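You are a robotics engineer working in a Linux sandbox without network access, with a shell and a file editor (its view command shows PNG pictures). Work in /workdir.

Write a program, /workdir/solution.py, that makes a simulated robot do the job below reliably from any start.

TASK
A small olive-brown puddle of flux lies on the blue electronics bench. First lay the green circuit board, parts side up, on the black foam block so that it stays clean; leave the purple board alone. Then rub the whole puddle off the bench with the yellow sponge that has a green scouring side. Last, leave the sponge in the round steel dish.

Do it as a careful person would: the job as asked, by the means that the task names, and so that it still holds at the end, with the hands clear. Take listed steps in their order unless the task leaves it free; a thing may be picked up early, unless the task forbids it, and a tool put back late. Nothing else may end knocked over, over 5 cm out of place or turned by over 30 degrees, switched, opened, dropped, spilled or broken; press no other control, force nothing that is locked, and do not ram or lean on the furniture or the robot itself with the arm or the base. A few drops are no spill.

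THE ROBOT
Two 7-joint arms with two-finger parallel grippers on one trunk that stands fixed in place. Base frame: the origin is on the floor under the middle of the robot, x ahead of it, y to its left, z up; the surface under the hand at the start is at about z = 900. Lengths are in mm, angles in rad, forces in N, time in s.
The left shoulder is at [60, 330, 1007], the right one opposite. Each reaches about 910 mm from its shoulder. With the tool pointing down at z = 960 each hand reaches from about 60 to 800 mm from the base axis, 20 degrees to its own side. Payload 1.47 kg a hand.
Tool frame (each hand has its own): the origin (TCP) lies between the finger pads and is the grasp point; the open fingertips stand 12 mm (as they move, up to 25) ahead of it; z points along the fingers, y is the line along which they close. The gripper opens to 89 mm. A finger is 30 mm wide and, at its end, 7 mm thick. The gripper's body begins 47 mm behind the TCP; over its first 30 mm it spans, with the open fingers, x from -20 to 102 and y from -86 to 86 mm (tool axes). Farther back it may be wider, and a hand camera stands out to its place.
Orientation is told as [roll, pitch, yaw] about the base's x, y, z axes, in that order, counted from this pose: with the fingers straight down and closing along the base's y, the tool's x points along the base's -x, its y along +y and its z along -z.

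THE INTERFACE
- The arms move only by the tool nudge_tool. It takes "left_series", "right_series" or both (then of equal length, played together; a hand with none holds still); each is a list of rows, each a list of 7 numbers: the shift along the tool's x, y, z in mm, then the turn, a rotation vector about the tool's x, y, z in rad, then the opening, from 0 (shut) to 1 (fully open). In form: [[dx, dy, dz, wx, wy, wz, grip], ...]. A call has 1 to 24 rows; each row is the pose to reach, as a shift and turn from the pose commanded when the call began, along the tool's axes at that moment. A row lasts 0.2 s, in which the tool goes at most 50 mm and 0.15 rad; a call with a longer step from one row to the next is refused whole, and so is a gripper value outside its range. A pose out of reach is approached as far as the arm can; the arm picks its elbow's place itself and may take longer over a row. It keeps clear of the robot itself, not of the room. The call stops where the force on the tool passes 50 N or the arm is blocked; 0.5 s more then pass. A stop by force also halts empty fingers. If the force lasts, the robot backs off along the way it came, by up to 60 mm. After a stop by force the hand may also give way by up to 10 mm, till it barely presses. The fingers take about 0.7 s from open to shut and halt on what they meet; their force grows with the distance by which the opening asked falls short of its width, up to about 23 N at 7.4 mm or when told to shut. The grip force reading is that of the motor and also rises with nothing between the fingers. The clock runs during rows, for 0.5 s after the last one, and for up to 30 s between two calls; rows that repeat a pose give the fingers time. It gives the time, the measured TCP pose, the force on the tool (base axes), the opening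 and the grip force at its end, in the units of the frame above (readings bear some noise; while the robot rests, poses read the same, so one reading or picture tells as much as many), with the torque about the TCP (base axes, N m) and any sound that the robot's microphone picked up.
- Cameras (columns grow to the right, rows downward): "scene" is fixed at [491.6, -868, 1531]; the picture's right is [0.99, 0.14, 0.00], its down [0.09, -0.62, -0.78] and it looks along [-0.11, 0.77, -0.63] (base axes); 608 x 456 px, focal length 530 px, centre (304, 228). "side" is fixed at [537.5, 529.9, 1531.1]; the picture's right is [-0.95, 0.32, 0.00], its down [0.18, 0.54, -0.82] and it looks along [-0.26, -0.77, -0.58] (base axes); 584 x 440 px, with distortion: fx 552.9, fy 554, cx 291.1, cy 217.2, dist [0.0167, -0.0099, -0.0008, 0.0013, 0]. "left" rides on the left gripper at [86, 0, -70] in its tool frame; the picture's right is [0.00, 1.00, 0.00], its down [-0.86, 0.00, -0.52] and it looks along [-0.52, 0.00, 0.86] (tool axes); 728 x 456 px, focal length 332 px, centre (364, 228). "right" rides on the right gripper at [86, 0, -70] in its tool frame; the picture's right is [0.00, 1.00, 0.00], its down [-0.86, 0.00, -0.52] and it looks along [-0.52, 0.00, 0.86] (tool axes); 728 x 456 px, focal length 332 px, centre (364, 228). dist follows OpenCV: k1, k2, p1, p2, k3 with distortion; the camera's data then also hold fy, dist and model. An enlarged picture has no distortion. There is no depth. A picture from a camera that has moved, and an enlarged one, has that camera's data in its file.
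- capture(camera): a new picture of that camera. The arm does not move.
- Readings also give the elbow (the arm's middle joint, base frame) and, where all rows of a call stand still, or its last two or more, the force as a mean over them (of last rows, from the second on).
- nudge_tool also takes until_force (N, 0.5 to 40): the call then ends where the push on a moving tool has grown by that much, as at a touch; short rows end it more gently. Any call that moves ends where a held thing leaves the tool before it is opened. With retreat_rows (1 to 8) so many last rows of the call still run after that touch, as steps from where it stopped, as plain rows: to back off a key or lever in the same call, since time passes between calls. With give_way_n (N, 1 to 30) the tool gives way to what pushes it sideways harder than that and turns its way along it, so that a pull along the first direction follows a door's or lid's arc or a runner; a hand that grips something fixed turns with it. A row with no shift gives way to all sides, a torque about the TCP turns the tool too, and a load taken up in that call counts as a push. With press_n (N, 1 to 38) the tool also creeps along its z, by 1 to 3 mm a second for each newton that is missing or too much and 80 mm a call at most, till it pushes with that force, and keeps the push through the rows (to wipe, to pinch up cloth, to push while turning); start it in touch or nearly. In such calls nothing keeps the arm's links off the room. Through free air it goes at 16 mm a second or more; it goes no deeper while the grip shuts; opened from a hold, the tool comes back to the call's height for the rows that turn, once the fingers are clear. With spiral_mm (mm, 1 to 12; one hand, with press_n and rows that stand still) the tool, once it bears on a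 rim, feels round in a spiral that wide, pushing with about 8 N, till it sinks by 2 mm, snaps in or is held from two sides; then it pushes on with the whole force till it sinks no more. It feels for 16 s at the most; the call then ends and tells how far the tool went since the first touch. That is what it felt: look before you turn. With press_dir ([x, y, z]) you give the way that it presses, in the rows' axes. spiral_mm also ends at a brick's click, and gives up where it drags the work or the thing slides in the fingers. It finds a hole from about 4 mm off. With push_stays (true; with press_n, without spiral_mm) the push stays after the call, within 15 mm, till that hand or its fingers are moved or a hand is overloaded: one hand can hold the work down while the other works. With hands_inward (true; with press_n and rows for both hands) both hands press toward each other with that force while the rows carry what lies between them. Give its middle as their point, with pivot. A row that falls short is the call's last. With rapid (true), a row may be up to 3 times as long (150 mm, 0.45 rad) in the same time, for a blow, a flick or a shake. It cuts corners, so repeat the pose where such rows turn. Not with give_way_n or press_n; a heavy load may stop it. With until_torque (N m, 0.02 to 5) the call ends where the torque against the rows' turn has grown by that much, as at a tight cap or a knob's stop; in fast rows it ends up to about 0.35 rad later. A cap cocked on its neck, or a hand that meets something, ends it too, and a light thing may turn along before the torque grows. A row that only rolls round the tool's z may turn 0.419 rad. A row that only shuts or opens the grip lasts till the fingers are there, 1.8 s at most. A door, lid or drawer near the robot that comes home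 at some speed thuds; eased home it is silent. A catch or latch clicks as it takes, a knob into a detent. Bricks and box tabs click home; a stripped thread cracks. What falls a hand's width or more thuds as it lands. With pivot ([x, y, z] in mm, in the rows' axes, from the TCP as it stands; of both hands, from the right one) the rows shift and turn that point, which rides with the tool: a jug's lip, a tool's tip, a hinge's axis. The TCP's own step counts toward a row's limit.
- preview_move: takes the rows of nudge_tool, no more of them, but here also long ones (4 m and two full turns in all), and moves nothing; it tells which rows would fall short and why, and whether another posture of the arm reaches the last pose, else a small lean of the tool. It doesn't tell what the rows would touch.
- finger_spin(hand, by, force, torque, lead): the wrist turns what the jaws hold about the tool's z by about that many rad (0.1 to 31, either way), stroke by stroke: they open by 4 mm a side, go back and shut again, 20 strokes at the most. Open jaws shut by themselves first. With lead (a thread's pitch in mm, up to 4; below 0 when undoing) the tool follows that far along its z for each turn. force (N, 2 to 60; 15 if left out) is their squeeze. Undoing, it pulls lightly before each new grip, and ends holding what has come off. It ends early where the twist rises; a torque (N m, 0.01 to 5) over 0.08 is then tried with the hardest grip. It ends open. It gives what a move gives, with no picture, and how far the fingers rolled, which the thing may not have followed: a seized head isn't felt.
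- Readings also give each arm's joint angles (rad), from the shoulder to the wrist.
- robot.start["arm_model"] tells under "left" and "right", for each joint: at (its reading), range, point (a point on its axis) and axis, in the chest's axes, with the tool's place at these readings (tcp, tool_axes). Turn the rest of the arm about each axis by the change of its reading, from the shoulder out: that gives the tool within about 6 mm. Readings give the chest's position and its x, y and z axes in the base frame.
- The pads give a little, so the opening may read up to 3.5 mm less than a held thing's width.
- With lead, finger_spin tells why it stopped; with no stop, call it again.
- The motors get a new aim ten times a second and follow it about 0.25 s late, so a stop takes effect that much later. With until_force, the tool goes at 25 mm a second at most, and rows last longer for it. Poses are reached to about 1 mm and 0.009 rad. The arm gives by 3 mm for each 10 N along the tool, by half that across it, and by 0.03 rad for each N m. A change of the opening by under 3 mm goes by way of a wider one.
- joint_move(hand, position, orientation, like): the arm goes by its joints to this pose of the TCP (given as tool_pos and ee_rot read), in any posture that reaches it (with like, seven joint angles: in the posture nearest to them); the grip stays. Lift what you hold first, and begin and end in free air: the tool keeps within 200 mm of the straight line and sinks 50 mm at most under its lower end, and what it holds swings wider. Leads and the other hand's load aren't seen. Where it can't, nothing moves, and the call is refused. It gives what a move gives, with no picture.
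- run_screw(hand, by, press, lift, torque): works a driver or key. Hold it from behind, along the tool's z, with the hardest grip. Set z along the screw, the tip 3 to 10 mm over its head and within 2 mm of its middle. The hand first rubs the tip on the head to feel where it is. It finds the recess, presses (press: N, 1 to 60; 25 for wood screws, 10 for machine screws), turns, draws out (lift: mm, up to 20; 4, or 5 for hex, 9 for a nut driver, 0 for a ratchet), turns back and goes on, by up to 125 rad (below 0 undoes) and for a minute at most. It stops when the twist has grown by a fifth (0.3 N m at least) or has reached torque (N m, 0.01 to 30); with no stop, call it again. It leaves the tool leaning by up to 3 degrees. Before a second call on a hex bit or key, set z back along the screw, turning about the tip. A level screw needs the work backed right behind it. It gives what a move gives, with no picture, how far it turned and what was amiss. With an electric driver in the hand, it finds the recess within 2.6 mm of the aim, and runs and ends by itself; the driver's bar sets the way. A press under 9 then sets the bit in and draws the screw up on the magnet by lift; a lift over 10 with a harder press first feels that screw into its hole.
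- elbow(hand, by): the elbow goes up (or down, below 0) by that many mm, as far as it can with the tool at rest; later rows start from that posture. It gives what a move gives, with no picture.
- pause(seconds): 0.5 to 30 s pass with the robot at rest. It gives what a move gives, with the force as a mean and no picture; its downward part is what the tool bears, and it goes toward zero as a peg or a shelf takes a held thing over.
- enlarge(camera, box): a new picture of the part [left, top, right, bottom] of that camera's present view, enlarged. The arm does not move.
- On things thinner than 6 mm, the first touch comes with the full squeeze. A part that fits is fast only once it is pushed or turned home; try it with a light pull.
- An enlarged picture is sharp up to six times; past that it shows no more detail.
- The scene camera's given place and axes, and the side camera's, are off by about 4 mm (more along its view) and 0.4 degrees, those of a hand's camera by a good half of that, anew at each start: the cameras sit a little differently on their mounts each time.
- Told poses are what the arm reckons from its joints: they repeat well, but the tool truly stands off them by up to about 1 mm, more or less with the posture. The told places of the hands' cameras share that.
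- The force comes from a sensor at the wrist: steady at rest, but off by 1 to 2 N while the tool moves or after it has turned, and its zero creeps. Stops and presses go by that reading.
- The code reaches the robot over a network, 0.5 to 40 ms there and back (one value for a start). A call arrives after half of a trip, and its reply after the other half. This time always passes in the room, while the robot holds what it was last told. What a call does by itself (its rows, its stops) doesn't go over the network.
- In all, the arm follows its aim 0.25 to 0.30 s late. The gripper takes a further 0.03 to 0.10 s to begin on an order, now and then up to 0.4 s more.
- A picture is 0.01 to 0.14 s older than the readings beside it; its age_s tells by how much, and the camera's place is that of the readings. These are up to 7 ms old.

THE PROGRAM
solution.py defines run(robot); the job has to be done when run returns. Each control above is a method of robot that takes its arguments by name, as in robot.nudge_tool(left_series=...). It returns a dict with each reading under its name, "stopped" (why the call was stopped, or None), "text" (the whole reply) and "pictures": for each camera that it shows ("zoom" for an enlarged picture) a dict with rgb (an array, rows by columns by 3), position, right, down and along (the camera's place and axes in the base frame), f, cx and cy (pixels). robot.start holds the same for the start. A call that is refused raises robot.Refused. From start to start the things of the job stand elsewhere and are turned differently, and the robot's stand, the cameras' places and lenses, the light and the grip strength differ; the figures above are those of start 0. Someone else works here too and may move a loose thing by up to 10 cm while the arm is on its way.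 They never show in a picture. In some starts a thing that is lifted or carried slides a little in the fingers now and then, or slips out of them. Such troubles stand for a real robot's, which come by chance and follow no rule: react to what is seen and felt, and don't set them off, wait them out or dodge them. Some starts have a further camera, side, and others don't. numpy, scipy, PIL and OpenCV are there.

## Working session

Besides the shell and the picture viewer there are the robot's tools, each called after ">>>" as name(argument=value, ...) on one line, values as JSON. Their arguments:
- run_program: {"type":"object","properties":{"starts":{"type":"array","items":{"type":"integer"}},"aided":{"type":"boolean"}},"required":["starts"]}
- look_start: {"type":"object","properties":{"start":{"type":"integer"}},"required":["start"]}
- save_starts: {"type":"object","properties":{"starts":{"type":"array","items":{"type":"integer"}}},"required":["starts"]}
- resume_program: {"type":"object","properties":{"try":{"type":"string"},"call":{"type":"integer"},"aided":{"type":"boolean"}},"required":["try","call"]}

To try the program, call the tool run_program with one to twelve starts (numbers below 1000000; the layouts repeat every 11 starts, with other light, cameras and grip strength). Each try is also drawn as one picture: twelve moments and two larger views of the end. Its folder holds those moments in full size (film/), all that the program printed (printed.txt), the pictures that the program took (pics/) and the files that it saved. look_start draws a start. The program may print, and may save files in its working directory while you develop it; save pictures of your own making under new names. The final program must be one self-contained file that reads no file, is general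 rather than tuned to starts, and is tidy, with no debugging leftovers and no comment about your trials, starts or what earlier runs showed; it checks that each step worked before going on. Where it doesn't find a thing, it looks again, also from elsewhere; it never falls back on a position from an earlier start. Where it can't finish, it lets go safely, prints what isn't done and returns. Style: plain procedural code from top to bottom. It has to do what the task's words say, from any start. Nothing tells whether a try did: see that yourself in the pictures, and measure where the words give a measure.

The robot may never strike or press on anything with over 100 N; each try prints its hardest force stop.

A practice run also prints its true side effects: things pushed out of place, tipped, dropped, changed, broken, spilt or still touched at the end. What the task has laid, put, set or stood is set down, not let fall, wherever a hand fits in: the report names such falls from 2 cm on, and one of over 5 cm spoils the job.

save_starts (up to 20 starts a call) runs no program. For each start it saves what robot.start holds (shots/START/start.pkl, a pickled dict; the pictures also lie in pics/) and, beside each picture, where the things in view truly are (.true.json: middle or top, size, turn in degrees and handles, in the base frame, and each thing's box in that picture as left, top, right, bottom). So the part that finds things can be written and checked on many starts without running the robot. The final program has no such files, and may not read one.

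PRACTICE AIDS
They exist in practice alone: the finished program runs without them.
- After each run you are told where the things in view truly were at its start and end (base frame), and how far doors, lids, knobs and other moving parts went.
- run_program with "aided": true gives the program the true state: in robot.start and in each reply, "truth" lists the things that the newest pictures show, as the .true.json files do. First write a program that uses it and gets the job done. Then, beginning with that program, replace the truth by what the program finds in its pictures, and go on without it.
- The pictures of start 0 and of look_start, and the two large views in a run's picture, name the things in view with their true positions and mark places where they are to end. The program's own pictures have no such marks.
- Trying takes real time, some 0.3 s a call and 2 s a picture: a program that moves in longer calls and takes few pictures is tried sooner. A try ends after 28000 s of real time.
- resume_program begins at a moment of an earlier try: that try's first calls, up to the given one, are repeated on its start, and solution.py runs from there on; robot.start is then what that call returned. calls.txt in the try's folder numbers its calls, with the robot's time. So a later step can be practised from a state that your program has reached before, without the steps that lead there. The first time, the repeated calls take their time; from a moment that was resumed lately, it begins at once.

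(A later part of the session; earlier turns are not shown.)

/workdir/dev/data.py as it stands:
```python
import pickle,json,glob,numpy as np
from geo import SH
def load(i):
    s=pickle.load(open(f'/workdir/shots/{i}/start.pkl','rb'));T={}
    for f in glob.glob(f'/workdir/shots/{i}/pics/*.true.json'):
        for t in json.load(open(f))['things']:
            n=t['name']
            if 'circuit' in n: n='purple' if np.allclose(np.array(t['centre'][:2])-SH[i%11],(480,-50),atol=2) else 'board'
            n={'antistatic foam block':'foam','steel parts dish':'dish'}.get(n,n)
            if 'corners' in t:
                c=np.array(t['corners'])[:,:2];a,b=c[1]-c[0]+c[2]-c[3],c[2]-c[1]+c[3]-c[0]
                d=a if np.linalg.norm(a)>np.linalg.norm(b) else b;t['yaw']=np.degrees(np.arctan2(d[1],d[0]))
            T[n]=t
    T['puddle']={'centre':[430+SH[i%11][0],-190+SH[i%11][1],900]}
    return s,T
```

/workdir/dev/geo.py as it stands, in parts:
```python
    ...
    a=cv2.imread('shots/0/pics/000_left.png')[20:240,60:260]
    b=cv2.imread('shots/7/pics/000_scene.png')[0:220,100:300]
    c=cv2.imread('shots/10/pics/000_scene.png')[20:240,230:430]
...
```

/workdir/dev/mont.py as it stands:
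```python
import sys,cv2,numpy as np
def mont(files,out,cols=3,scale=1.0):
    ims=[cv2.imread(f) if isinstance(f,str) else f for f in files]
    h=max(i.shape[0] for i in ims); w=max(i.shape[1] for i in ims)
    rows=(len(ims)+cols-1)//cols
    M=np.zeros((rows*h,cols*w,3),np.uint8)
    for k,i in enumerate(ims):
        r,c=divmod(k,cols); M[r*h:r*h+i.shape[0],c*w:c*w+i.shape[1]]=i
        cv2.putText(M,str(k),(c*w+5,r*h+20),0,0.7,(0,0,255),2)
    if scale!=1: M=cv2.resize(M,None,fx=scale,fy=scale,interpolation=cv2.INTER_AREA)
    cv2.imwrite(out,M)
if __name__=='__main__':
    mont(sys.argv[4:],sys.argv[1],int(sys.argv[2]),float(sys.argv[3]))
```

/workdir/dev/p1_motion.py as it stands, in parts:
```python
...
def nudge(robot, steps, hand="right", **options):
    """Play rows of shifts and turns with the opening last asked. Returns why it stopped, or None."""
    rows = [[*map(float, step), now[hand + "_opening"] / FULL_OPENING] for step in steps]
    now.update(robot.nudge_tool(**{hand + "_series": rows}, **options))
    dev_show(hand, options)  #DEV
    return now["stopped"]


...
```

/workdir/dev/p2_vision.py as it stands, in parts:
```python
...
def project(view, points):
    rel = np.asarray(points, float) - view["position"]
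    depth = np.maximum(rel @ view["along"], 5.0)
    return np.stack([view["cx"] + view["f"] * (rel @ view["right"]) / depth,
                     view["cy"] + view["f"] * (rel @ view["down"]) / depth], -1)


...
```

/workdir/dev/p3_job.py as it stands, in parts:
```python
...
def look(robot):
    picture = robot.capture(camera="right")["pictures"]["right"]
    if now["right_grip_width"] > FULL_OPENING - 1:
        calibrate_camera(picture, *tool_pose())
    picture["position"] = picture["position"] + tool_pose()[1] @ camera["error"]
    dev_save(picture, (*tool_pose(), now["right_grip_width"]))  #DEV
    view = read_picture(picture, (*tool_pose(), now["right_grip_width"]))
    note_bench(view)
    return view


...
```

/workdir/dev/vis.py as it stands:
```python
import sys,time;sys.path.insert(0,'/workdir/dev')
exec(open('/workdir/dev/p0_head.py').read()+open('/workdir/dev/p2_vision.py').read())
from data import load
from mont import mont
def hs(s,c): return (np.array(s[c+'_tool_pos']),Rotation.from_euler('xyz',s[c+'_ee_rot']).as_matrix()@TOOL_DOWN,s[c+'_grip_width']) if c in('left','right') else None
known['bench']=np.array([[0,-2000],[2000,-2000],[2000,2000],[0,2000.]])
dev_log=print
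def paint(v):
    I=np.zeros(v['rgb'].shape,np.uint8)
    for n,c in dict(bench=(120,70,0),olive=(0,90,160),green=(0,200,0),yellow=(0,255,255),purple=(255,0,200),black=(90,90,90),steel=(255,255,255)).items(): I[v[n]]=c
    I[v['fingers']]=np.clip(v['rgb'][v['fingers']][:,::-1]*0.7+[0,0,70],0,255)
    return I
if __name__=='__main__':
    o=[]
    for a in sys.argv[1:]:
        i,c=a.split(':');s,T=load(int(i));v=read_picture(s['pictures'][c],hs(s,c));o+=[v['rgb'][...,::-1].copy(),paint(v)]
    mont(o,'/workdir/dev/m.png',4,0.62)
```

>>> run_program(starts=[1100,2311,3522,4733,5944,7155,8366,9577,10788,11999,13210,14421])

```text
start 1100: the program ran to its end; ended at 113 s after 65 calls; force stops 0; side effects: none; picture: runs/020_start1100/film.png
truly, at the start (base frame, mm): unsoldered circuit board middle [342.0, -114.0, 909.0], turned -96.0 degrees; antistatic foam block middle [380.0, 80.0, 911.0]; sponge middle [484.0, -448.0, 916.0]; parts dish top [599.0, -29.0, 914.0], turned -93.0 degrees; reflow plate start key middle [465.0, 165.0, 955.0], slid to -0.0 (shut 0.0, open 4.0); unsoldered circuit board middle [480.0, -50.0, 909.0], turned 90.0 degrees; reflow plate lid middle [569.0, 250.0, 1020.0], turned to -0.0 degrees (shut 0.0, open 95.0); steel parts dish middle [599.0, -29.0, 921.0], turned -93.0 degrees; blue battery link shrink sleeve middle [372.0, -510.0, 909.0], slid to -0.0 (shut 0.0, open 40.0); crimped battery link middle [370.0, -550.0, 908.0], turned 87.0 degrees
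truly, at the end (base frame, mm): unsoldered circuit board middle [378.0, 77.0, 930.0], turned -97.0 degrees; antistatic foam block middle [380.0, 80.0, 911.0]; sponge middle [596.0, -28.0, 930.0]; parts dish top [599.0, -29.0, 914.0], turned -93.0 degrees; unsoldered circuit board middle [480.0, -50.0, 909.0], turned 90.0 degrees; reflow plate start key middle [465.0, 165.0, 955.0], slid to -0.0 (shut 0.0, open 4.0); steel parts dish middle [599.0, -29.0, 921.0], turned -93.0 degrees; reflow plate lid middle [569.0, 250.0, 1020.0], turned to -0.0 degrees (shut 0.0, open 95.0); calculator middle [510.0, 520.0, 910.0], turned -100.0 degrees; hot air stand power switch middle [693.0, -280.0, 970.0], turned to 0.0 degrees (shut 0.0, open 90.0)
truly, parts that move: reflow plate start key slides from 0 (shut) to 4 (open) mm: -0 at the start, -0 to -0 on the way, -0 at the end; reflow plate lid turns from 0 (shut) to 95 (open) degrees: -0 at the start, -0 to -0 on the way, -0 at the end; blue battery link shrink sleeve slides from 0 (shut) to 40 (open) mm: -0 at the start, -0 to -0 on the way, -0 at the end; hot air stand power switch turns from 0 (shut) to 90 (open) degrees: 0 at the start, 0 to 0 on the way, 0 at the end; hot air stand heat dial turns from 0 (shut) to 180 (open) degrees: 0 at the start, 0 to 0 on the way, 0 at the end; drivers drawer slides from 0 (shut) to 396 (open) mm: 0 at the start, 0 to 0 on the way, 0 at the end
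Done: lay the green board on the foam
Done: rub the whole puddle off the bench
Done: leave the sponge in the dish

start 2311: the program ran to its end; ended at 116 s after 64 calls; force stops 0; side effects: none; picture: runs/020_start2311/film.png
truly, at the start (base frame, mm): unsoldered circuit board middle [312.0, -107.0, 909.0], turned -147.0 degrees; antistatic foam block middle [330.0, 30.0, 911.0]; sponge middle [445.0, -486.0, 916.0]; parts dish top [571.0, -14.0, 914.0], turned -70.0 degrees; reflow plate start key middle [415.0, 115.0, 955.0], slid to -0.0 (shut 0.0, open 4.0); unsoldered circuit board middle [430.0, -100.0, 909.0], turned 90.0 degrees; reflow plate lid middle [519.0, 200.0, 1020.0], turned to -0.0 degrees (shut 0.0, open 95.0); steel parts dish middle [571.0, -14.0, 921.0], turned -70.0 degrees; hot air stand heat dial middle [643.0, -410.0, 975.0], turned to 0.0 degrees (shut 0.0, open 180.0); blue battery link shrink sleeve middle [322.0, -560.0, 909.0], slid to -0.0 (shut 0.0, open 40.0); hot air stand power switch middle [643.0, -330.0, 970.0], turned to 0.0 degrees (shut 0.0, open 90.0); crimped battery link middle [320.0, -600.0, 908.0], turned 87.0 degrees; strip fuse middle [745.0, 33.0, 908.0], turned 179.0 degrees; bin of fuses middle [770.0, 0.0, 937.0], turned -90.0 degrees; bin of relays middle [770.0, -120.0, 937.0], turned -90.0 degrees
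truly, at the end (base frame, mm): unsoldered circuit board middle [332.0, 29.0, 931.0], turned 82.0 degrees; antistatic foam block middle [330.0, 30.0, 911.0]; sponge middle [571.0, -14.0, 930.0]; parts dish top [571.0, -14.0, 914.0], turned -70.0 degrees; reflow plate start key middle [415.0, 115.0, 955.0], slid to -0.0 (shut 0.0, open 4.0); unsoldered circuit board middle [430.0, -100.0, 909.0], turned 90.0 degrees; reflow plate lid middle [519.0, 200.0, 1020.0], turned to -0.0 degrees (shut 0.0, open 95.0); steel parts dish middle [571.0, -14.0, 921.0], turned -70.0 degrees; calculator middle [460.0, 470.0, 910.0], turned -100.0 degrees; label printer print key middle [510.0, 680.0, 1035.0], slid to -0.0 (shut 0.0, open 4.0); strip fuse middle [745.0, 33.0, 908.0], turned 179.0 degrees
truly, parts that move: reflow plate start key slides from 0 (shut) to 4 (open) mm: -0 at the start, -0 to -0 on the way, -0 at the end; reflow plate lid turns from 0 (shut) to 95 (open) degrees: -0 at the start, -0 to -0 on the way, -0 at the end; hot air stand heat dial turns from 0 (shut) to 180 (open) degrees: 0 at the start, 0 to 0 on the way, 0 at the end; blue battery link shrink sleeve slides from 0 (shut) to 40 (open) mm: -0 at the start, -0 to -0 on the way, -0 at the end; hot air stand power switch turns from 0 (shut) to 90 (open) degrees: 0 at the start, 0 to 0 on the way, 0 at the end; label printer print key slides from 0 (shut) to 4 (open) mm: -0 at the start, -0 to -0 on the way, -0 at the end; drivers drawer slides from 0 (shut) to 396 (open) mm: 0 at the start, 0 to 0 on the way, 0 at the end
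Done: lay the green board on the foam
Done: rub the whole puddle off the bench
Done: leave the sponge in the dish

start 3522: the program ran to its end; ended at 116 s after 67 calls; force stops 0; side effects: none; picture: runs/020_start3522/film.png
truly, at the start (base frame, mm): unsoldered circuit board middle [393.0, -133.0, 909.0], turned -128.0 degrees; antistatic foam block middle [430.0, 30.0, 911.0]; sponge middle [405.0, -413.0, 916.0]; parts dish top [659.0, -59.0, 914.0], turned -80.0 degrees; reflow plate start key middle [515.0, 115.0, 955.0], slid to -0.0 (shut 0.0, open 4.0); blue battery link shrink sleeve middle [422.0, -560.0, 909.0], slid to -0.0 (shut 0.0, open 40.0); unsoldered circuit board middle [530.0, -100.0, 909.0], turned 90.0 degrees; crimped battery link middle [420.0, -600.0, 908.0], turned 87.0 degrees; reflow plate lid middle [619.0, 200.0, 1020.0], turned to -0.0 degrees (shut 0.0, open 95.0); hot air stand power switch middle [743.0, -330.0, 970.0], turned to 0.0 degrees (shut 0.0, open 90.0); hot air stand heat dial middle [743.0, -410.0, 975.0], turned to 0.0 degrees (shut 0.0, open 180.0); steel parts dish middle [659.0, -59.0, 921.0], turned -80.0 degrees
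truly, at the end (base frame, mm): unsoldered circuit board middle [431.0, 31.0, 931.0], turned -98.0 degrees; antistatic foam block middle [430.0, 30.0, 911.0]; sponge middle [661.0, -57.0, 930.0]; parts dish top [659.0, -59.0, 914.0], turned -80.0 degrees; unsoldered circuit board middle [530.0, -100.0, 909.0], turned 90.0 degrees; reflow plate start key middle [515.0, 115.0, 955.0], slid to -0.0 (shut 0.0, open 4.0); steel parts dish middle [659.0, -59.0, 921.0], turned -80.0 degrees; reflow plate lid middle [619.0, 200.0, 1020.0], turned to -0.0 degrees (shut 0.0, open 95.0); calculator middle [560.0, 470.0, 910.0], turned -100.0 degrees
truly, parts that move: reflow plate start key slides from 0 (shut) to 4 (open) mm: -0 at the start, -0 to -0 on the way, -0 at the end; blue battery link shrink sleeve slides from 0 (shut) to 40 (open) mm: -0 at the start, -0 to -0 on the way, -0 at the end; reflow plate lid turns from 0 (shut) to 95 (open) degrees: -0 at the start, -0 to -0 on the way, -0 at the end; hot air stand power switch turns from 0 (shut) to 90 (open) degrees: 0 at the start, 0 to 0 on the way, 0 at the end; hot air stand heat dial turns from 0 (shut) to 180 (open) degrees: 0 at the start, 0 to 0 on the way, 0 at the end
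Done: lay the green board on the foam
Done: rub the whole puddle off the bench
Done: leave the sponge in the dish

start 4733: the program ran to its end; ended at 109 s after 60 calls; force stops 0; side effects: none; picture: runs/020_start4733/film.png
truly, at the start (base frame, mm): unsoldered circuit board middle [335.0, -119.0, 909.0], turned 77.0 degrees; antistatic foam block middle [380.0, 30.0, 911.0]; sponge middle [462.0, -392.0, 916.0]; parts dish top [614.0, -160.0, 914.0], turned -83.0 degrees; reflow plate start key middle [465.0, 115.0, 955.0], slid to -0.0 (shut 0.0, open 4.0); unsoldered circuit board middle [480.0, -100.0, 909.0], turned 90.0 degrees; reflow plate lid middle [569.0, 200.0, 1020.0], turned to -0.0 degrees (shut 0.0, open 95.0); steel parts dish middle [614.0, -160.0, 921.0], turned -83.0 degrees; blue battery link shrink sleeve middle [372.0, -560.0, 909.0], slid to -0.0 (shut 0.0, open 40.0); crimped battery link middle [370.0, -600.0, 908.0], turned 87.0 degrees; hot air stand power switch middle [693.0, -330.0, 970.0], turned to 0.0 degrees (shut 0.0, open 90.0); hot air stand heat dial middle [693.0, -410.0, 975.0], turned to 0.0 degrees (shut 0.0, open 180.0)
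truly, at the end (base frame, mm): unsoldered circuit board middle [380.0, 30.0, 931.0], turned 81.0 degrees; antistatic foam block middle [380.0, 30.0, 911.0]; sponge middle [611.0, -160.0, 930.0]; parts dish top [614.0, -160.0, 914.0], turned -83.0 degrees; unsoldered circuit board middle [480.0, -100.0, 909.0], turned 90.0 degrees; steel parts dish middle [614.0, -160.0, 921.0], turned -83.0 degrees; reflow plate start key middle [465.0, 115.0, 955.0], slid to -0.0 (shut 0.0, open 4.0); calculator middle [510.0, 470.0, 910.0], turned -100.0 degrees; hot air stand power switch middle [693.0, -330.0, 970.0], turned to 0.0 degrees (shut 0.0, open 90.0); reflow plate lid middle [569.0, 200.0, 1020.0], turned to -0.0 degrees (shut 0.0, open 95.0); hot air stand heat dial middle [693.0, -410.0, 975.0], turned to 0.0 degrees (shut 0.0, open 180.0)
truly, parts that move: reflow plate start key slides from 0 (shut) to 4 (open) mm: -0 at the start, -0 to -0 on the way, -0 at the end; reflow plate lid turns from 0 (shut) to 95 (open) degrees: -0 at the start, -0 to -0 on the way, -0 at the end; blue battery link shrink sleeve slides from 0 (shut) to 40 (open) mm: -0 at the start, -0 to -0 on the way, -0 at the end; hot air stand power switch turns from 0 (shut) to 90 (open) degrees: 0 at the start, 0 to 0 on the way, 0 at the end; hot air stand heat dial turns from 0 (shut) to 180 (open) degrees: 0 at the start, 0 to 0 on the way, 0 at the end
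Done: lay the green board on the foam
Done: rub the whole puddle off the bench
Done: leave the sponge in the dish

start 5944: the program ran to its end; ended at 120 s after 69 calls; force stops 0; side effects: none; picture: runs/020_start5944/film.png
truly, at the start (base frame, mm): unsoldered circuit board middle [322.0, -83.0, 909.0], turned 57.0 degrees; antistatic foam block middle [330.0, 30.0, 911.0]; sponge middle [442.0, -567.0, 916.0]; parts dish top [573.0, -123.0, 914.0], turned 96.0 degrees; blue battery link shrink sleeve middle [322.0, -560.0, 909.0], slid to -0.0 (shut 0.0, open 40.0); hot air stand heat dial middle [643.0, -410.0, 975.0], turned to 0.0 degrees (shut 0.0, open 180.0); crimped battery link middle [320.0, -600.0, 908.0], turned 87.0 degrees; hot air stand power switch middle [643.0, -330.0, 970.0], turned to 0.0 degrees (shut 0.0, open 90.0); reflow plate start key middle [415.0, 115.0, 955.0], slid to -0.0 (shut 0.0, open 4.0); reflow plate lid middle [519.0, 200.0, 1020.0], turned to -0.0 degrees (shut 0.0, open 95.0); unsoldered circuit board middle [430.0, -100.0, 909.0], turned 90.0 degrees; pliers middle [602.0, -722.0, 908.0], turned 160.0 degrees; steel parts dish middle [573.0, -123.0, 921.0], turned 96.0 degrees
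truly, at the end (base frame, mm): unsoldered circuit board middle [332.0, 31.0, 931.0], turned 82.0 degrees; antistatic foam block middle [330.0, 30.0, 911.0]; sponge middle [573.0, -121.0, 930.0]; parts dish top [573.0, -123.0, 914.0], turned 96.0 degrees; unsoldered circuit board middle [430.0, -100.0, 909.0], turned 90.0 degrees; steel parts dish middle [573.0, -123.0, 921.0], turned 96.0 degrees; reflow plate start key middle [415.0, 115.0, 955.0], slid to -0.0 (shut 0.0, open 4.0); calculator middle [460.0, 470.0, 910.0], turned -100.0 degrees; reflow plate lid middle [519.0, 200.0, 1020.0], turned to -0.0 degrees (shut 0.0, open 95.0); hot air stand power switch middle [643.0, -330.0, 970.0], turned to 0.0 degrees (shut 0.0, open 90.0); hot air stand heat dial middle [643.0, -410.0, 975.0], turned to 0.0 degrees (shut 0.0, open 180.0)
truly, parts that move: blue battery link shrink sleeve slides from 0 (shut) to 40 (open) mm: -0 at the start, -0 to -0 on the way, -0 at the end; hot air stand heat dial turns from 0 (shut) to 180 (open) degrees: 0 at the start, 0 to 0 on the way, 0 at the end; hot air stand power switch turns from 0 (shut) to 90 (open) degrees: 0 at the start, 0 to 0 on the way, 0 at the end; reflow plate start key slides from 0 (shut) to 4 (open) mm: -0 at the start, -0 to -0 on the way, -0 at the end; reflow plate lid turns from 0 (shut) to 95 (open) degrees: -0 at the start, -0 to -0 on the way, -0 at the end; lug crimper ram slides from 0 (shut) to 57 (open) mm: -0 at the start, -0 to -0 on the way, -0 at the end; drivers drawer slides from 0 (shut) to 396 (open) mm: 0 at the start, 0 to 0 on the way, 0 at the end
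Done: lay the green board on the foam
Done: rub the whole puddle off the bench
Done: leave the sponge in the dish

start 7155: the program ran to its end; ended at 107 s after 60 calls; force stops 0; side effects: none; picture: runs/020_start7155/film.png
truly, at the start (base frame, mm): unsoldered circuit board middle [294.0, -73.0, 909.0], turned 145.0 degrees; antistatic foam block middle [330.0, 30.0, 911.0]; sponge middle [281.0, -422.0, 916.0]; parts dish top [573.0, -73.0, 914.0], turned 99.0 degrees; reflow plate start key middle [415.0, 115.0, 955.0], slid to -0.0 (shut 0.0, open 4.0); reflow plate lid middle [519.0, 200.0, 1020.0], turned to -0.0 degrees (shut 0.0, open 95.0); unsoldered circuit board middle [430.0, -100.0, 909.0], turned 90.0 degrees; steel parts dish middle [573.0, -73.0, 921.0], turned 99.0 degrees; hot air stand power switch middle [643.0, -330.0, 970.0], turned to 0.0 degrees (shut 0.0, open 90.0); blue battery link shrink sleeve middle [322.0, -560.0, 909.0], slid to -0.0 (shut 0.0, open 40.0); hot air stand heat dial middle [643.0, -410.0, 975.0], turned to 0.0 degrees (shut 0.0, open 180.0); crimped battery link middle [320.0, -600.0, 908.0], turned 87.0 degrees; strip fuse middle [745.0, 33.0, 908.0], turned 179.0 degrees; bin of fuses middle [770.0, 0.0, 937.0], turned -90.0 degrees
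truly, at the end (base frame, mm): unsoldered circuit board middle [329.0, 30.0, 931.0], turned 83.0 degrees; antistatic foam block middle [330.0, 30.0, 911.0]; sponge middle [573.0, -71.0, 930.0]; parts dish top [573.0, -73.0, 914.0], turned 99.0 degrees; unsoldered circuit board middle [430.0, -100.0, 909.0], turned 90.0 degrees; reflow plate start key middle [415.0, 115.0, 955.0], slid to -0.0 (shut 0.0, open 4.0); steel parts dish middle [573.0, -73.0, 921.0], turned 99.0 degrees; reflow plate lid middle [519.0, 200.0, 1020.0], turned to -0.0 degrees (shut 0.0, open 95.0); calculator middle [460.0, 470.0, 910.0], turned -100.0 degrees; label printer print key middle [510.0, 680.0, 1035.0], slid to -0.0 (shut 0.0, open 4.0); hot air stand power switch middle [643.0, -330.0, 970.0], turned to 0.0 degrees (shut 0.0, open 90.0)
truly, parts that move: reflow plate start key slides from 0 (shut) to 4 (open) mm: -0 at the start, -0 to -0 on the way, -0 at the end; reflow plate lid turns from 0 (shut) to 95 (open) degrees: -0 at the start, -0 to -0 on the way, -0 at the end; hot air stand power switch turns from 0 (shut) to 90 (open) degrees: 0 at the start, 0 to 0 on the way, 0 at the end; blue battery link shrink sleeve slides from 0 (shut) to 40 (open) mm: -0 at the start, -0 to -0 on the way, -0 at the end; hot air stand heat dial turns from 0 (shut) to 180 (open) degrees: 0 at the start, 0 to 0 on the way, 0 at the end; label printer print key slides from 0 (shut) to 4 (open) mm: -0 at the start, -0 to -0 on the way, -0 at the end
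Done: lay the green board on the foam
Done: rub the whole puddle off the bench
Done: leave the sponge in the dish

start 8366: the program ran to its end; ended at 137 s after 81 calls; force stops 0; side effects: none; picture: runs/020_start8366/film.png
truly, at the start (base frame, mm): unsoldered circuit board middle [339.0, -263.0, 909.0], turned -89.0 degrees; antistatic foam block middle [380.0, -20.0, 911.0]; sponge middle [364.0, -443.0, 916.0]; parts dish top [624.0, -217.0, 914.0], turned -113.0 degrees; blue battery link shrink sleeve middle [372.0, -610.0, 909.0], slid to -0.0 (shut 0.0, open 40.0); crimped battery link middle [370.0, -650.0, 908.0], turned 87.0 degrees; reflow plate start key middle [465.0, 65.0, 955.0], slid to -0.0 (shut 0.0, open 4.0); unsoldered circuit board middle [480.0, -150.0, 909.0], turned 90.0 degrees; reflow plate lid middle [569.0, 150.0, 1020.0], turned to -0.0 degrees (shut 0.0, open 95.0); hot air stand heat dial middle [693.0, -460.0, 975.0], turned to 0.0 degrees (shut 0.0, open 180.0); hot air stand power switch middle [693.0, -380.0, 970.0], turned to 0.0 degrees (shut 0.0, open 90.0); steel parts dish middle [624.0, -217.0, 921.0], turned -113.0 degrees
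truly, at the end (base frame, mm): unsoldered circuit board middle [384.0, -18.0, 930.0], turned -93.0 degrees; antistatic foam block middle [380.0, -20.0, 911.0]; sponge middle [619.0, -220.0, 930.0]; parts dish top [624.0, -217.0, 914.0], turned -113.0 degrees; unsoldered circuit board middle [480.0, -150.0, 909.0], turned 90.0 degrees; steel parts dish middle [624.0, -217.0, 921.0], turned -113.0 degrees; reflow plate start key middle [465.0, 65.0, 955.0], slid to -0.0 (shut 0.0, open 4.0); calculator middle [510.0, 420.0, 910.0], turned -100.0 degrees; hot air stand power switch middle [693.0, -380.0, 970.0], turned to 0.0 degrees (shut 0.0, open 90.0); label printer print key middle [560.0, 630.0, 1035.0], slid to -0.0 (shut 0.0, open 4.0); reflow plate lid middle [569.0, 150.0, 1020.0], turned to -0.0 degrees (shut 0.0, open 95.0); hot air stand heat dial middle [693.0, -460.0, 975.0], turned to 0.0 degrees (shut 0.0, open 180.0)
truly, parts that move: blue battery link shrink sleeve slides from 0 (shut) to 40 (open) mm: -0 at the start, -0 to -0 on the way, -0 at the end; reflow plate start key slides from 0 (shut) to 4 (open) mm: -0 at the start, -0 to -0 on the way, -0 at the end; reflow plate lid turns from 0 (shut) to 95 (open) degrees: -0 at the start, -0 to -0 on the way, -0 at the end; hot air stand heat dial turns from 0 (shut) to 180 (open) degrees: 0 at the start, 0 to 0 on the way, 0 at the end; hot air stand power switch turns from 0 (shut) to 90 (open) degrees: 0 at the start, 0 to 0 on the way, 0 at the end; label printer print key slides from 0 (shut) to 4 (open) mm: -0 at the start, -0 to -0 on the way, -0 at the end
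The board hasn't been laid on the foam yet; taking it again.
Done: lay the green board on the foam
Done: rub the whole puddle off the bench
Done: leave the sponge in the dish

start 9577: the program ran to its end; ended at 119 s after 69 calls; force stops 0; side effects: none; picture: runs/020_start9577/film.png
truly, at the start (base frame, mm): unsoldered circuit board middle [350.0, -112.0, 909.0], turned -152.0 degrees; antistatic foam block middle [380.0, 30.0, 911.0]; sponge middle [502.0, -415.0, 916.0]; parts dish top [620.0, -100.0, 914.0], turned 90.0 degrees; reflow plate start key middle [465.0, 115.0, 955.0], slid to -0.0 (shut 0.0, open 4.0); unsoldered circuit board middle [480.0, -100.0, 909.0], turned 90.0 degrees; reflow plate lid middle [569.0, 200.0, 1020.0], turned to -0.0 degrees (shut 0.0, open 95.0); blue battery link shrink sleeve middle [372.0, -560.0, 909.0], slid to -0.0 (shut 0.0, open 40.0); crimped battery link middle [370.0, -600.0, 908.0], turned 87.0 degrees; steel parts dish middle [620.0, -100.0, 921.0], turned 90.0 degrees; hot air stand heat dial middle [693.0, -410.0, 975.0], turned to 0.0 degrees (shut 0.0, open 180.0); hot air stand power switch middle [693.0, -330.0, 970.0], turned to 0.0 degrees (shut 0.0, open 90.0)
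truly, at the end (base frame, mm): unsoldered circuit board middle [381.0, 29.0, 931.0], turned 80.0 degrees; antistatic foam block middle [380.0, 30.0, 911.0]; sponge middle [618.0, -99.0, 930.0]; parts dish top [620.0, -100.0, 914.0], turned 90.0 degrees; unsoldered circuit board middle [480.0, -100.0, 909.0], turned 90.0 degrees; reflow plate start key middle [465.0, 115.0, 955.0], slid to -0.0 (shut 0.0, open 4.0); steel parts dish middle [620.0, -100.0, 921.0], turned 90.0 degrees; reflow plate lid middle [569.0, 200.0, 1020.0], turned to -0.0 degrees (shut 0.0, open 95.0); calculator middle [510.0, 470.0, 910.0], turned -100.0 degrees; hot air stand power switch middle [693.0, -330.0, 970.0], turned to 0.0 degrees (shut 0.0, open 90.0)
truly, parts that move: reflow plate start key slides from 0 (shut) to 4 (open) mm: -0 at the start, -0 to -0 on the way, -0 at the end; reflow plate lid turns from 0 (shut) to 95 (open) degrees: -0 at the start, -0 to -0 on the way, -0 at the end; blue battery link shrink sleeve slides from 0 (shut) to 40 (open) mm: -0 at the start, -0 to -0 on the way, -0 at the end; hot air stand heat dial turns from 0 (shut) to 180 (open) degrees: 0 at the start, 0 to 0 on the way, 0 at the end; hot air stand power switch turns from 0 (shut) to 90 (open) degrees: 0 at the start, 0 to 0 on the way, 0 at the end; drivers drawer slides from 0 (shut) to 396 (open) mm: 0 at the start, 0 to 0 on the way, 0 at the end
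Done: lay the green board on the foam
Done: rub the whole puddle off the bench
Done: leave the sponge in the dish

start 10788: the program ran to its end; ended at 109 s after 62 calls; force stops 0; side effects: none; picture: runs/020_start10788/film.png
truly, at the start (base frame, mm): unsoldered circuit board middle [307.0, -127.0, 909.0], turned 53.0 degrees; antistatic foam block middle [330.0, -20.0, 911.0]; sponge middle [415.0, -563.0, 916.0]; parts dish top [576.0, -248.0, 914.0], turned 162.0 degrees; reflow plate start key middle [415.0, 65.0, 955.0], slid to -0.0 (shut 0.0, open 4.0); reflow plate lid middle [519.0, 150.0, 1020.0], turned to -0.0 degrees (shut 0.0, open 95.0); unsoldered circuit board middle [430.0, -150.0, 909.0], turned 90.0 degrees; steel parts dish middle [576.0, -248.0, 921.0], turned 162.0 degrees; blue battery link shrink sleeve middle [322.0, -610.0, 909.0], slid to -0.0 (shut 0.0, open 40.0); hot air stand power switch middle [643.0, -380.0, 970.0], turned to 0.0 degrees (shut 0.0, open 90.0)
truly, at the end (base frame, mm): unsoldered circuit board middle [331.0, -20.0, 931.0], turned 83.0 degrees; antistatic foam block middle [330.0, -20.0, 911.0]; sponge middle [577.0, -250.0, 930.0]; parts dish top [576.0, -248.0, 914.0], turned 162.0 degrees; unsoldered circuit board middle [430.0, -150.0, 909.0], turned 90.0 degrees; steel parts dish middle [576.0, -248.0, 921.0], turned 162.0 degrees; hot air stand power switch middle [643.0, -380.0, 970.0], turned to 0.0 degrees (shut 0.0, open 90.0); calculator middle [460.0, 420.0, 910.0], turned -100.0 degrees; label printer print key middle [510.0, 630.0, 1035.0], slid to -0.0 (shut 0.0, open 4.0); hot air stand heat dial middle [643.0, -460.0, 975.0], turned to 0.0 degrees (shut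 0.0, open 180.0); reflow plate start key middle [415.0, 65.0, 955.0], slid to -0.0 (shut 0.0, open 4.0); reflow plate lid middle [519.0, 150.0, 1020.0], turned to -0.0 degrees (shut 0.0, open 95.0)
truly, parts that move: reflow plate start key slides from 0 (shut) to 4 (open) mm: -0 at the start, -0 to -0 on the way, -0 at the end; reflow plate lid turns from 0 (shut) to 95 (open) degrees: -0 at the start, -0 to -0 on the way, -0 at the end; blue battery link shrink sleeve slides from 0 (shut) to 40 (open) mm: -0 at the start, -0 to -0 on the way, -0 at the end; hot air stand power switch turns from 0 (shut) to 90 (open) degrees: 0 at the start, 0 to 0 on the way, 0 at the end; label printer print key slides from 0 (shut) to 4 (open) mm: -0 at the start, -0 to -0 on the way, -0 at the end; hot air stand heat dial turns from 0 (shut) to 180 (open) degrees: 0 at the start, 0 to 0 on the way, 0 at the end; lug crimper ram slides from 0 (shut) to 57 (open) mm: -0 at the start, -0 to -0 on the way, -0 at the end; drivers drawer slides from 0 (shut) to 396 (open) mm: 0 at the start, 0 to 0 on the way, 0 at the end
Done: lay the green board on the foam
Done: rub the whole puddle off the bench
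Done: leave the sponge in the dish

start 11999: the program ran to its end; ended at 117 s after 69 calls; force stops 0; side effects: none; picture: runs/020_start11999/film.png
truly, at the start (base frame, mm): unsoldered circuit board middle [345.0, -151.0, 909.0], turned -107.0 degrees; antistatic foam block middle [330.0, -20.0, 911.0]; sponge middle [289.0, -402.0, 916.0]; parts dish top [597.0, -108.0, 914.0], turned 87.0 degrees; reflow plate start key middle [415.0, 65.0, 955.0], slid to -0.0 (shut 0.0, open 4.0); blue battery link shrink sleeve middle [322.0, -610.0, 909.0], slid to -0.0 (shut 0.0, open 40.0); reflow plate lid middle [519.0, 150.0, 1020.0], turned to -0.0 degrees (shut 0.0, open 95.0); crimped battery link middle [320.0, -650.0, 908.0], turned 87.0 degrees; unsoldered circuit board middle [430.0, -150.0, 909.0], turned 90.0 degrees; hot air stand heat dial middle [643.0, -460.0, 975.0], turned to 0.0 degrees (shut 0.0, open 180.0); hot air stand power switch middle [643.0, -380.0, 970.0], turned to 0.0 degrees (shut 0.0, open 90.0); steel parts dish middle [597.0, -108.0, 921.0], turned 87.0 degrees
truly, at the end (base frame, mm): unsoldered circuit board middle [330.0, -20.0, 931.0], turned -97.0 degrees; antistatic foam block middle [330.0, -20.0, 911.0]; sponge middle [595.0, -106.0, 930.0]; parts dish top [597.0, -108.0, 914.0], turned 87.0 degrees; unsoldered circuit board middle [430.0, -150.0, 909.0], turned 90.0 degrees; reflow plate start key middle [415.0, 65.0, 955.0], slid to -0.0 (shut 0.0, open 4.0); reflow plate lid middle [519.0, 150.0, 1020.0], turned to -0.0 degrees (shut 0.0, open 95.0); steel parts dish middle [597.0, -108.0, 921.0], turned 87.0 degrees; calculator middle [460.0, 420.0, 910.0], turned -100.0 degrees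; label printer print key middle [510.0, 630.0, 1035.0], slid to -0.0 (shut 0.0, open 4.0); hot air stand power switch middle [643.0, -380.0, 970.0], turned to 0.0 degrees (shut 0.0, open 90.0); strip fuse middle [745.0, -18.0, 908.0], turned 179.0 degrees
truly, parts that move: reflow plate start key slides from 0 (shut) to 4 (open) mm: -0 at the start, -0 to -0 on the way, -0 at the end; blue battery link shrink sleeve slides from 0 (shut) to 40 (open) mm: -0 at the start, -0 to -0 on the way, -0 at the end; reflow plate lid turns from 0 (shut) to 95 (open) degrees: -0 at the start, -0 to -0 on the way, -0 at the end; hot air stand heat dial turns from 0 (shut) to 180 (open) degrees: 0 at the start, 0 to 0 on the way, 0 at the end; hot air stand power switch turns from 0 (shut) to 90 (open) degrees: 0 at the start, 0 to 0 on the way, 0 at the end; label printer print key slides from 0 (shut) to 4 (open) mm: -0 at the start, -0 to -0 on the way, -0 at the end
Done: lay the green board on the foam
Done: rub the whole puddle off the bench
Done: leave the sponge in the dish

start 13210: the program ran to its end; ended at 123 s after 70 calls; force stops 0; side effects: none; picture: runs/020_start13210/film.png
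truly, at the start (base frame, mm): unsoldered circuit board middle [295.0, -64.0, 909.0], turned 175.0 degrees; antistatic foam block middle [330.0, 30.0, 911.0]; sponge middle [444.0, -524.0, 916.0]; parts dish top [576.0, -179.0, 914.0], turned -26.0 degrees; unsoldered circuit board middle [430.0, -100.0, 909.0], turned 90.0 degrees; reflow plate start key middle [415.0, 115.0, 955.0], slid to -0.0 (shut 0.0, open 4.0); reflow plate lid middle [519.0, 200.0, 1020.0], turned to -0.0 degrees (shut 0.0, open 95.0); steel parts dish middle [576.0, -179.0, 921.0], turned -26.0 degrees; blue battery link shrink sleeve middle [322.0, -560.0, 909.0], slid to -0.0 (shut 0.0, open 40.0); crimped battery link middle [320.0, -600.0, 908.0], turned 87.0 degrees; hot air stand heat dial middle [643.0, -410.0, 975.0], turned to 0.0 degrees (shut 0.0, open 180.0); hot air stand power switch middle [643.0, -330.0, 970.0], turned to 0.0 degrees (shut 0.0, open 90.0); strip fuse middle [745.0, 33.0, 908.0], turned 179.0 degrees; bin of fuses middle [770.0, 0.0, 937.0], turned -90.0 degrees; bin of relays middle [770.0, -120.0, 937.0], turned -90.0 degrees; relay middle [789.0, -91.0, 916.0], turned -179.0 degrees
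truly, at the end (base frame, mm): unsoldered circuit board middle [329.0, 30.0, 931.0], turned 82.0 degrees; antistatic foam block middle [330.0, 30.0, 911.0]; sponge middle [577.0, -178.0, 930.0]; parts dish top [576.0, -179.0, 914.0], turned -26.0 degrees; unsoldered circuit board middle [430.0, -100.0, 909.0], turned 90.0 degrees; steel parts dish middle [576.0, -179.0, 921.0], turned -26.0 degrees; hot air stand power switch middle [643.0, -330.0, 970.0], turned to 0.0 degrees (shut 0.0, open 90.0); calculator middle [460.0, 470.0, 910.0], turned -100.0 degrees; reflow plate start key middle [415.0, 115.0, 955.0], slid to -0.0 (shut 0.0, open 4.0); reflow plate lid middle [519.0, 200.0, 1020.0], turned to -0.0 degrees (shut 0.0, open 95.0); hot air stand heat dial middle [643.0, -410.0, 975.0], turned to 0.0 degrees (shut 0.0, open 180.0); label printer print key middle [510.0, 680.0, 1035.0], slid to -0.0 (shut 0.0, open 4.0)
truly, parts that move: reflow plate start key slides from 0 (shut) to 4 (open) mm: -0 at the start, -0 to -0 on the way, -0 at the end; reflow plate lid turns from 0 (shut) to 95 (open) degrees: -0 at the start, -0 to -0 on the way, -0 at the end; blue battery link shrink sleeve slides from 0 (shut) to 40 (open) mm: -0 at the start, -0 to -0 on the way, -0 at the end; hot air stand heat dial turns from 0 (shut) to 180 (open) degrees: 0 at the start, 0 to 0 on the way, 0 at the end; hot air stand power switch turns from 0 (shut) to 90 (open) degrees: 0 at the start, 0 to 0 on the way, 0 at the end; label printer print key slides from 0 (shut) to 4 (open) mm: -0 at the start, -0 to -0 on the way, -0 at the end; lug crimper ram slides from 0 (shut) to 57 (open) mm: -0 at the start, -0 to -0 on the way, -0 at the end; drivers drawer slides from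 0 (shut) to 396 (open) mm: 0 at the start, 0 to 0 on the way, 0 at the end
Done: lay the green board on the foam
Done: rub the whole puddle off the bench
Done: leave the sponge in the dish

start 14421: the program ran to its end; ended at 113 s after 65 calls; force stops 0; side effects: none; picture: runs/020_start14421/film.png
truly, at the start (base frame, mm): unsoldered circuit board middle [342.0, -114.0, 909.0], turned -96.0 degrees; antistatic foam block middle [380.0, 80.0, 911.0]; sponge middle [484.0, -448.0, 916.0]; parts dish top [599.0, -29.0, 914.0], turned -93.0 degrees; reflow plate start key middle [465.0, 165.0, 955.0], slid to -0.0 (shut 0.0, open 4.0); unsoldered circuit board middle [480.0, -50.0, 909.0], turned 90.0 degrees; reflow plate lid middle [569.0, 250.0, 1020.0], turned to -0.0 degrees (shut 0.0, open 95.0); steel parts dish middle [599.0, -29.0, 921.0], turned -93.0 degrees; blue battery link shrink sleeve middle [372.0, -510.0, 909.0], slid to -0.0 (shut 0.0, open 40.0)
truly, at the end (base frame, mm): unsoldered circuit board middle [381.0, 83.0, 930.0], turned -101.0 degrees; antistatic foam block middle [380.0, 80.0, 911.0]; sponge middle [597.0, -28.0, 930.0]; parts dish top [599.0, -29.0, 914.0], turned -93.0 degrees; unsoldered circuit board middle [480.0, -50.0, 909.0], turned 90.0 degrees; reflow plate start key middle [465.0, 165.0, 955.0], slid to -0.0 (shut 0.0, open 4.0); steel parts dish middle [599.0, -29.0, 921.0], turned -93.0 degrees; reflow plate lid middle [569.0, 250.0, 1020.0], turned to -0.0 degrees (shut 0.0, open 95.0); calculator middle [510.0, 520.0, 910.0], turned -100.0 degrees; hot air stand power switch middle [693.0, -280.0, 970.0], turned to 0.0 degrees (shut 0.0, open 90.0)
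truly, parts that move: reflow plate start key slides from 0 (shut) to 4 (open) mm: -0 at the start, -0 to -0 on the way, -0 at the end; reflow plate lid turns from 0 (shut) to 95 (open) degrees: -0 at the start, -0 to -0 on the way, -0 at the end; blue battery link shrink sleeve slides from 0 (shut) to 40 (open) mm: -0 at the start, -0 to -0 on the way, -0 at the end; hot air stand power switch turns from 0 (shut) to 90 (open) degrees: 0 at the start, 0 to 0 on the way, 0 at the end; hot air stand heat dial turns from 0 (shut) to 180 (open) degrees: 0 at the start, 0 to 0 on the way, 0 at the end; drivers drawer slides from 0 (shut) to 396 (open) mm: 0 at the start, 0 to 0 on the way, 0 at the end; tapes drawer slides from 0 (shut) to 396 (open) mm: 0 at the start, 0 to 0 on the way, 0 at the end
Done: lay the green board on the foam
Done: rub the whole puddle off the bench
Done: leave the sponge in the dish
```

```bash
cd /workdir/dev && cat > ends.py <<'EOF'
import glob
from vis import *
o=[]
for s in sys.argv[2:]:
    fs=sorted(glob.glob(f'/workdir/runs/{sys.argv[1]}_start{s}/film/*.png'))
    for f in (fs[0],fs[-1]):
        I=cv2.imread(f)[130:380,250:520].copy();cv2.putText(I,s+(' start' if f==fs[0] else ' end'),(40,18),0,0.5,(0,255,255),1);o.append(I)
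mont(o,'/workdir/dev/m.png',6,1)
EOF
OMP_NUM_THREADS=1 python3 ends.py 020 1100 2311 3522 4733 5944 7155 8366 9577 10788 11999 13210 14421; sed -n 1,45p ../runs/020_start8366/calls.txt | tr '\n' ';' | sed 's/nudge_tool/n/g'; ls ../runs/020_start8366/pics/*.png | xargs -n1 basename | tr '\n' ' '
```

```text
1 3.1 s n;2 6.0 s n;3 7.4 s n;4 9.2 s n;5 10.7 s n;6 12.3 s n;7 15.5 s n;8 15.5 s capture;9 19.9 s n;10 21.4 s n;11 21.4 s capture;12 23.4 s n;13 25.8 s n;14 25.8 s capture;15 28.0 s n;16 28.8 s n;17 30.4 s n;18 32.1 s n;19 34.3 s n;20 35.6 s n;21 36.8 s n;22 38.2 s n;23 39.7 s n;24 39.8 s capture;25 42.0 s n;26 42.0 s capture;27 43.9 s n;28 46.3 s n;29 46.3 s capture;30 48.7 s n;31 49.5 s n;32 50.8 s n;33 52.6 s n;34 54.8 s n;35 54.8 s capture;36 56.6 s n;37 56.6 s capture;38 58.1 s n;39 60.5 s n;40 61.9 s n;41 63.1 s n;42 64.4 s n;43 66.0 s n;44 66.0 s capture;45 69.6 s n;000_left.png 000_right.png 000_scene.png 000_side.png 010_right.png 014_right.png 018_right.png 030_right.png 032_right.png 036_right.png 044_right.png 046_right.png 055_right.png 057_right.png 061_right.png 065_right.png 070_right.png 085_right.png 087_right.png 089_right.png 092_right.png 100_right.png 
```

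View /workdir/dev/m.png

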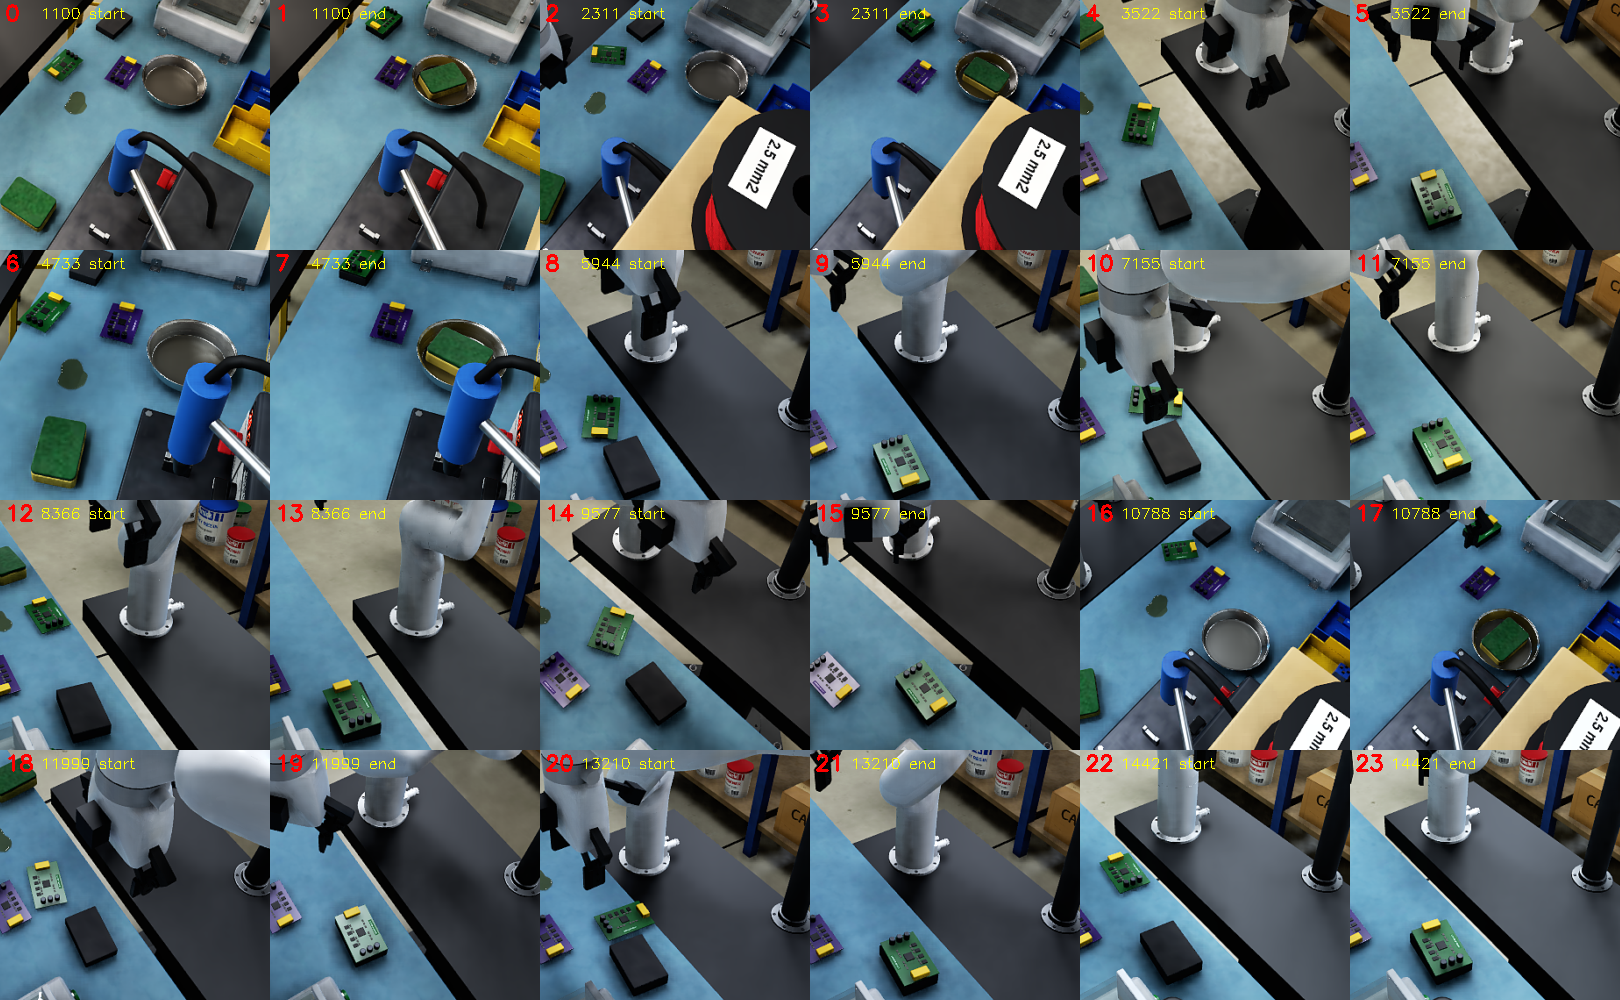

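View /workdir/runs/020_start8366/film.png

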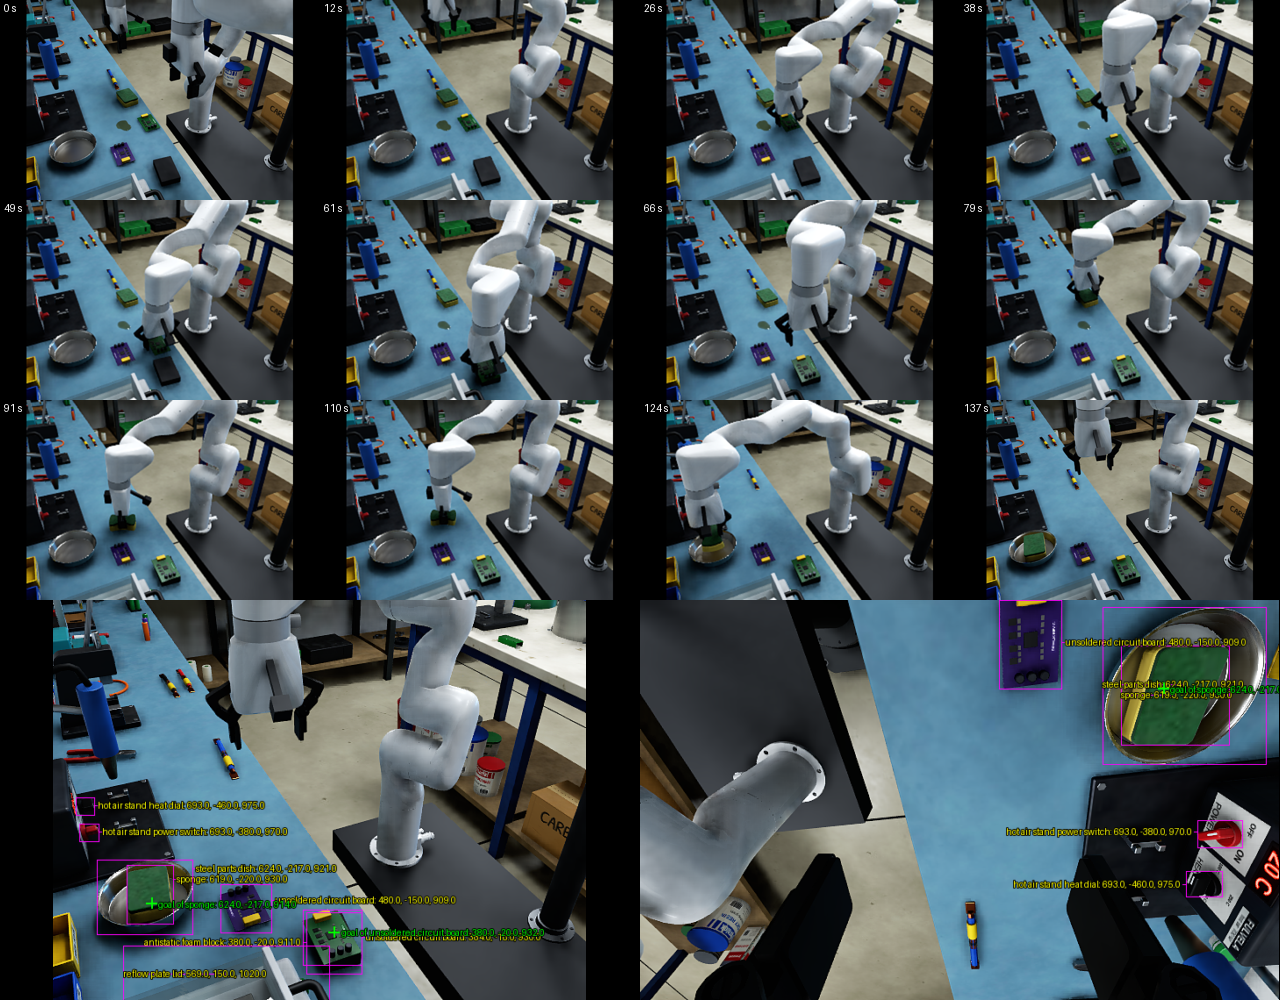

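```bash
cd /workdir/dev && cat > ends.py <<'EOF'
import glob,json
from vis import *
purple={0:(480,-50),1:(430,-100),2:(530,-100),3:(480,-100),4:(430,-100),5:(430,-100),6:(480,-150),7:(480,-100),8:(430,-150),9:(430,-150),10:(430,-100)}
def cam(f):
    j=json.load(open(f));return {k:np.array(j[k]) for k in ('position','right','down','along','f','cx','cy')}
o=[]
for s in sys.argv[2:]:
    d=f'/workdir/runs/{sys.argv[1]}_start{s}'
    fs=sorted(glob.glob(d+'/film/*.png'));c=np.array(purple[int(s)%11])+(-50,-140)
    H,W=cv2.imread(d+'/pics/000_scene.png').shape[:2];k=min(400/H,640/W)
    u,v=project(cam(d+'/pics/000_scene.json'),[*c,900])*k+((640-W*k)/2,(400-H*k)/2)
    for f in (fs[0],fs[-1]):
        I=cv2.resize(cv2.getRectSubPix(cv2.imread(f),(110,90),(u,v)),None,fx=2,fy=2,interpolation=cv2.INTER_CUBIC);cv2.putText(I,s+(' start' if f==fs[0] else ' end'),(40,18),0,0.5,(0,255,255),1);o.append(I)
mont(o,'/workdir/dev/m.png',6,1)
o=[]
for d in ['020_start8366','015_start28','014_start17']:
    c=np.array((430,-290));n=0
    for f in sorted(glob.glob(f'/workdir/runs/{d}/pics/*_right.json')):
        p=cam(f);u,v=project(p,[*c,900])
        if not(20<u<710 and 20<v<440) or n>=7: continue
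        a,b=np.meshgrid(np.arange(-70,70,.7),np.arange(-70,70,.7),indexing='ij')
        uv=project(p,np.stack([c[0]+a,c[1]+b,0*a+900],-1)).astype(np.float32)
        I=cv2.remap(cv2.imread(f[:-4]+'png'),uv[...,0],uv[...,1],cv2.INTER_LINEAR)
        cv2.putText(I,d[9:]+' '+f[-14:-11],(40,18),0,0.5,(0,255,255),1);o.append(I);n+=1
    o+=[o[0]*0]*(7-n)
mont(o,'/workdir/dev/m2.png',7,1)
EOF
OMP_NUM_THREADS=1 python3 ends.py 020 1100 2311 3522 4733 5944 7155 8366 9577 10788 11999 13210 14421
```

```text
(no output)
```

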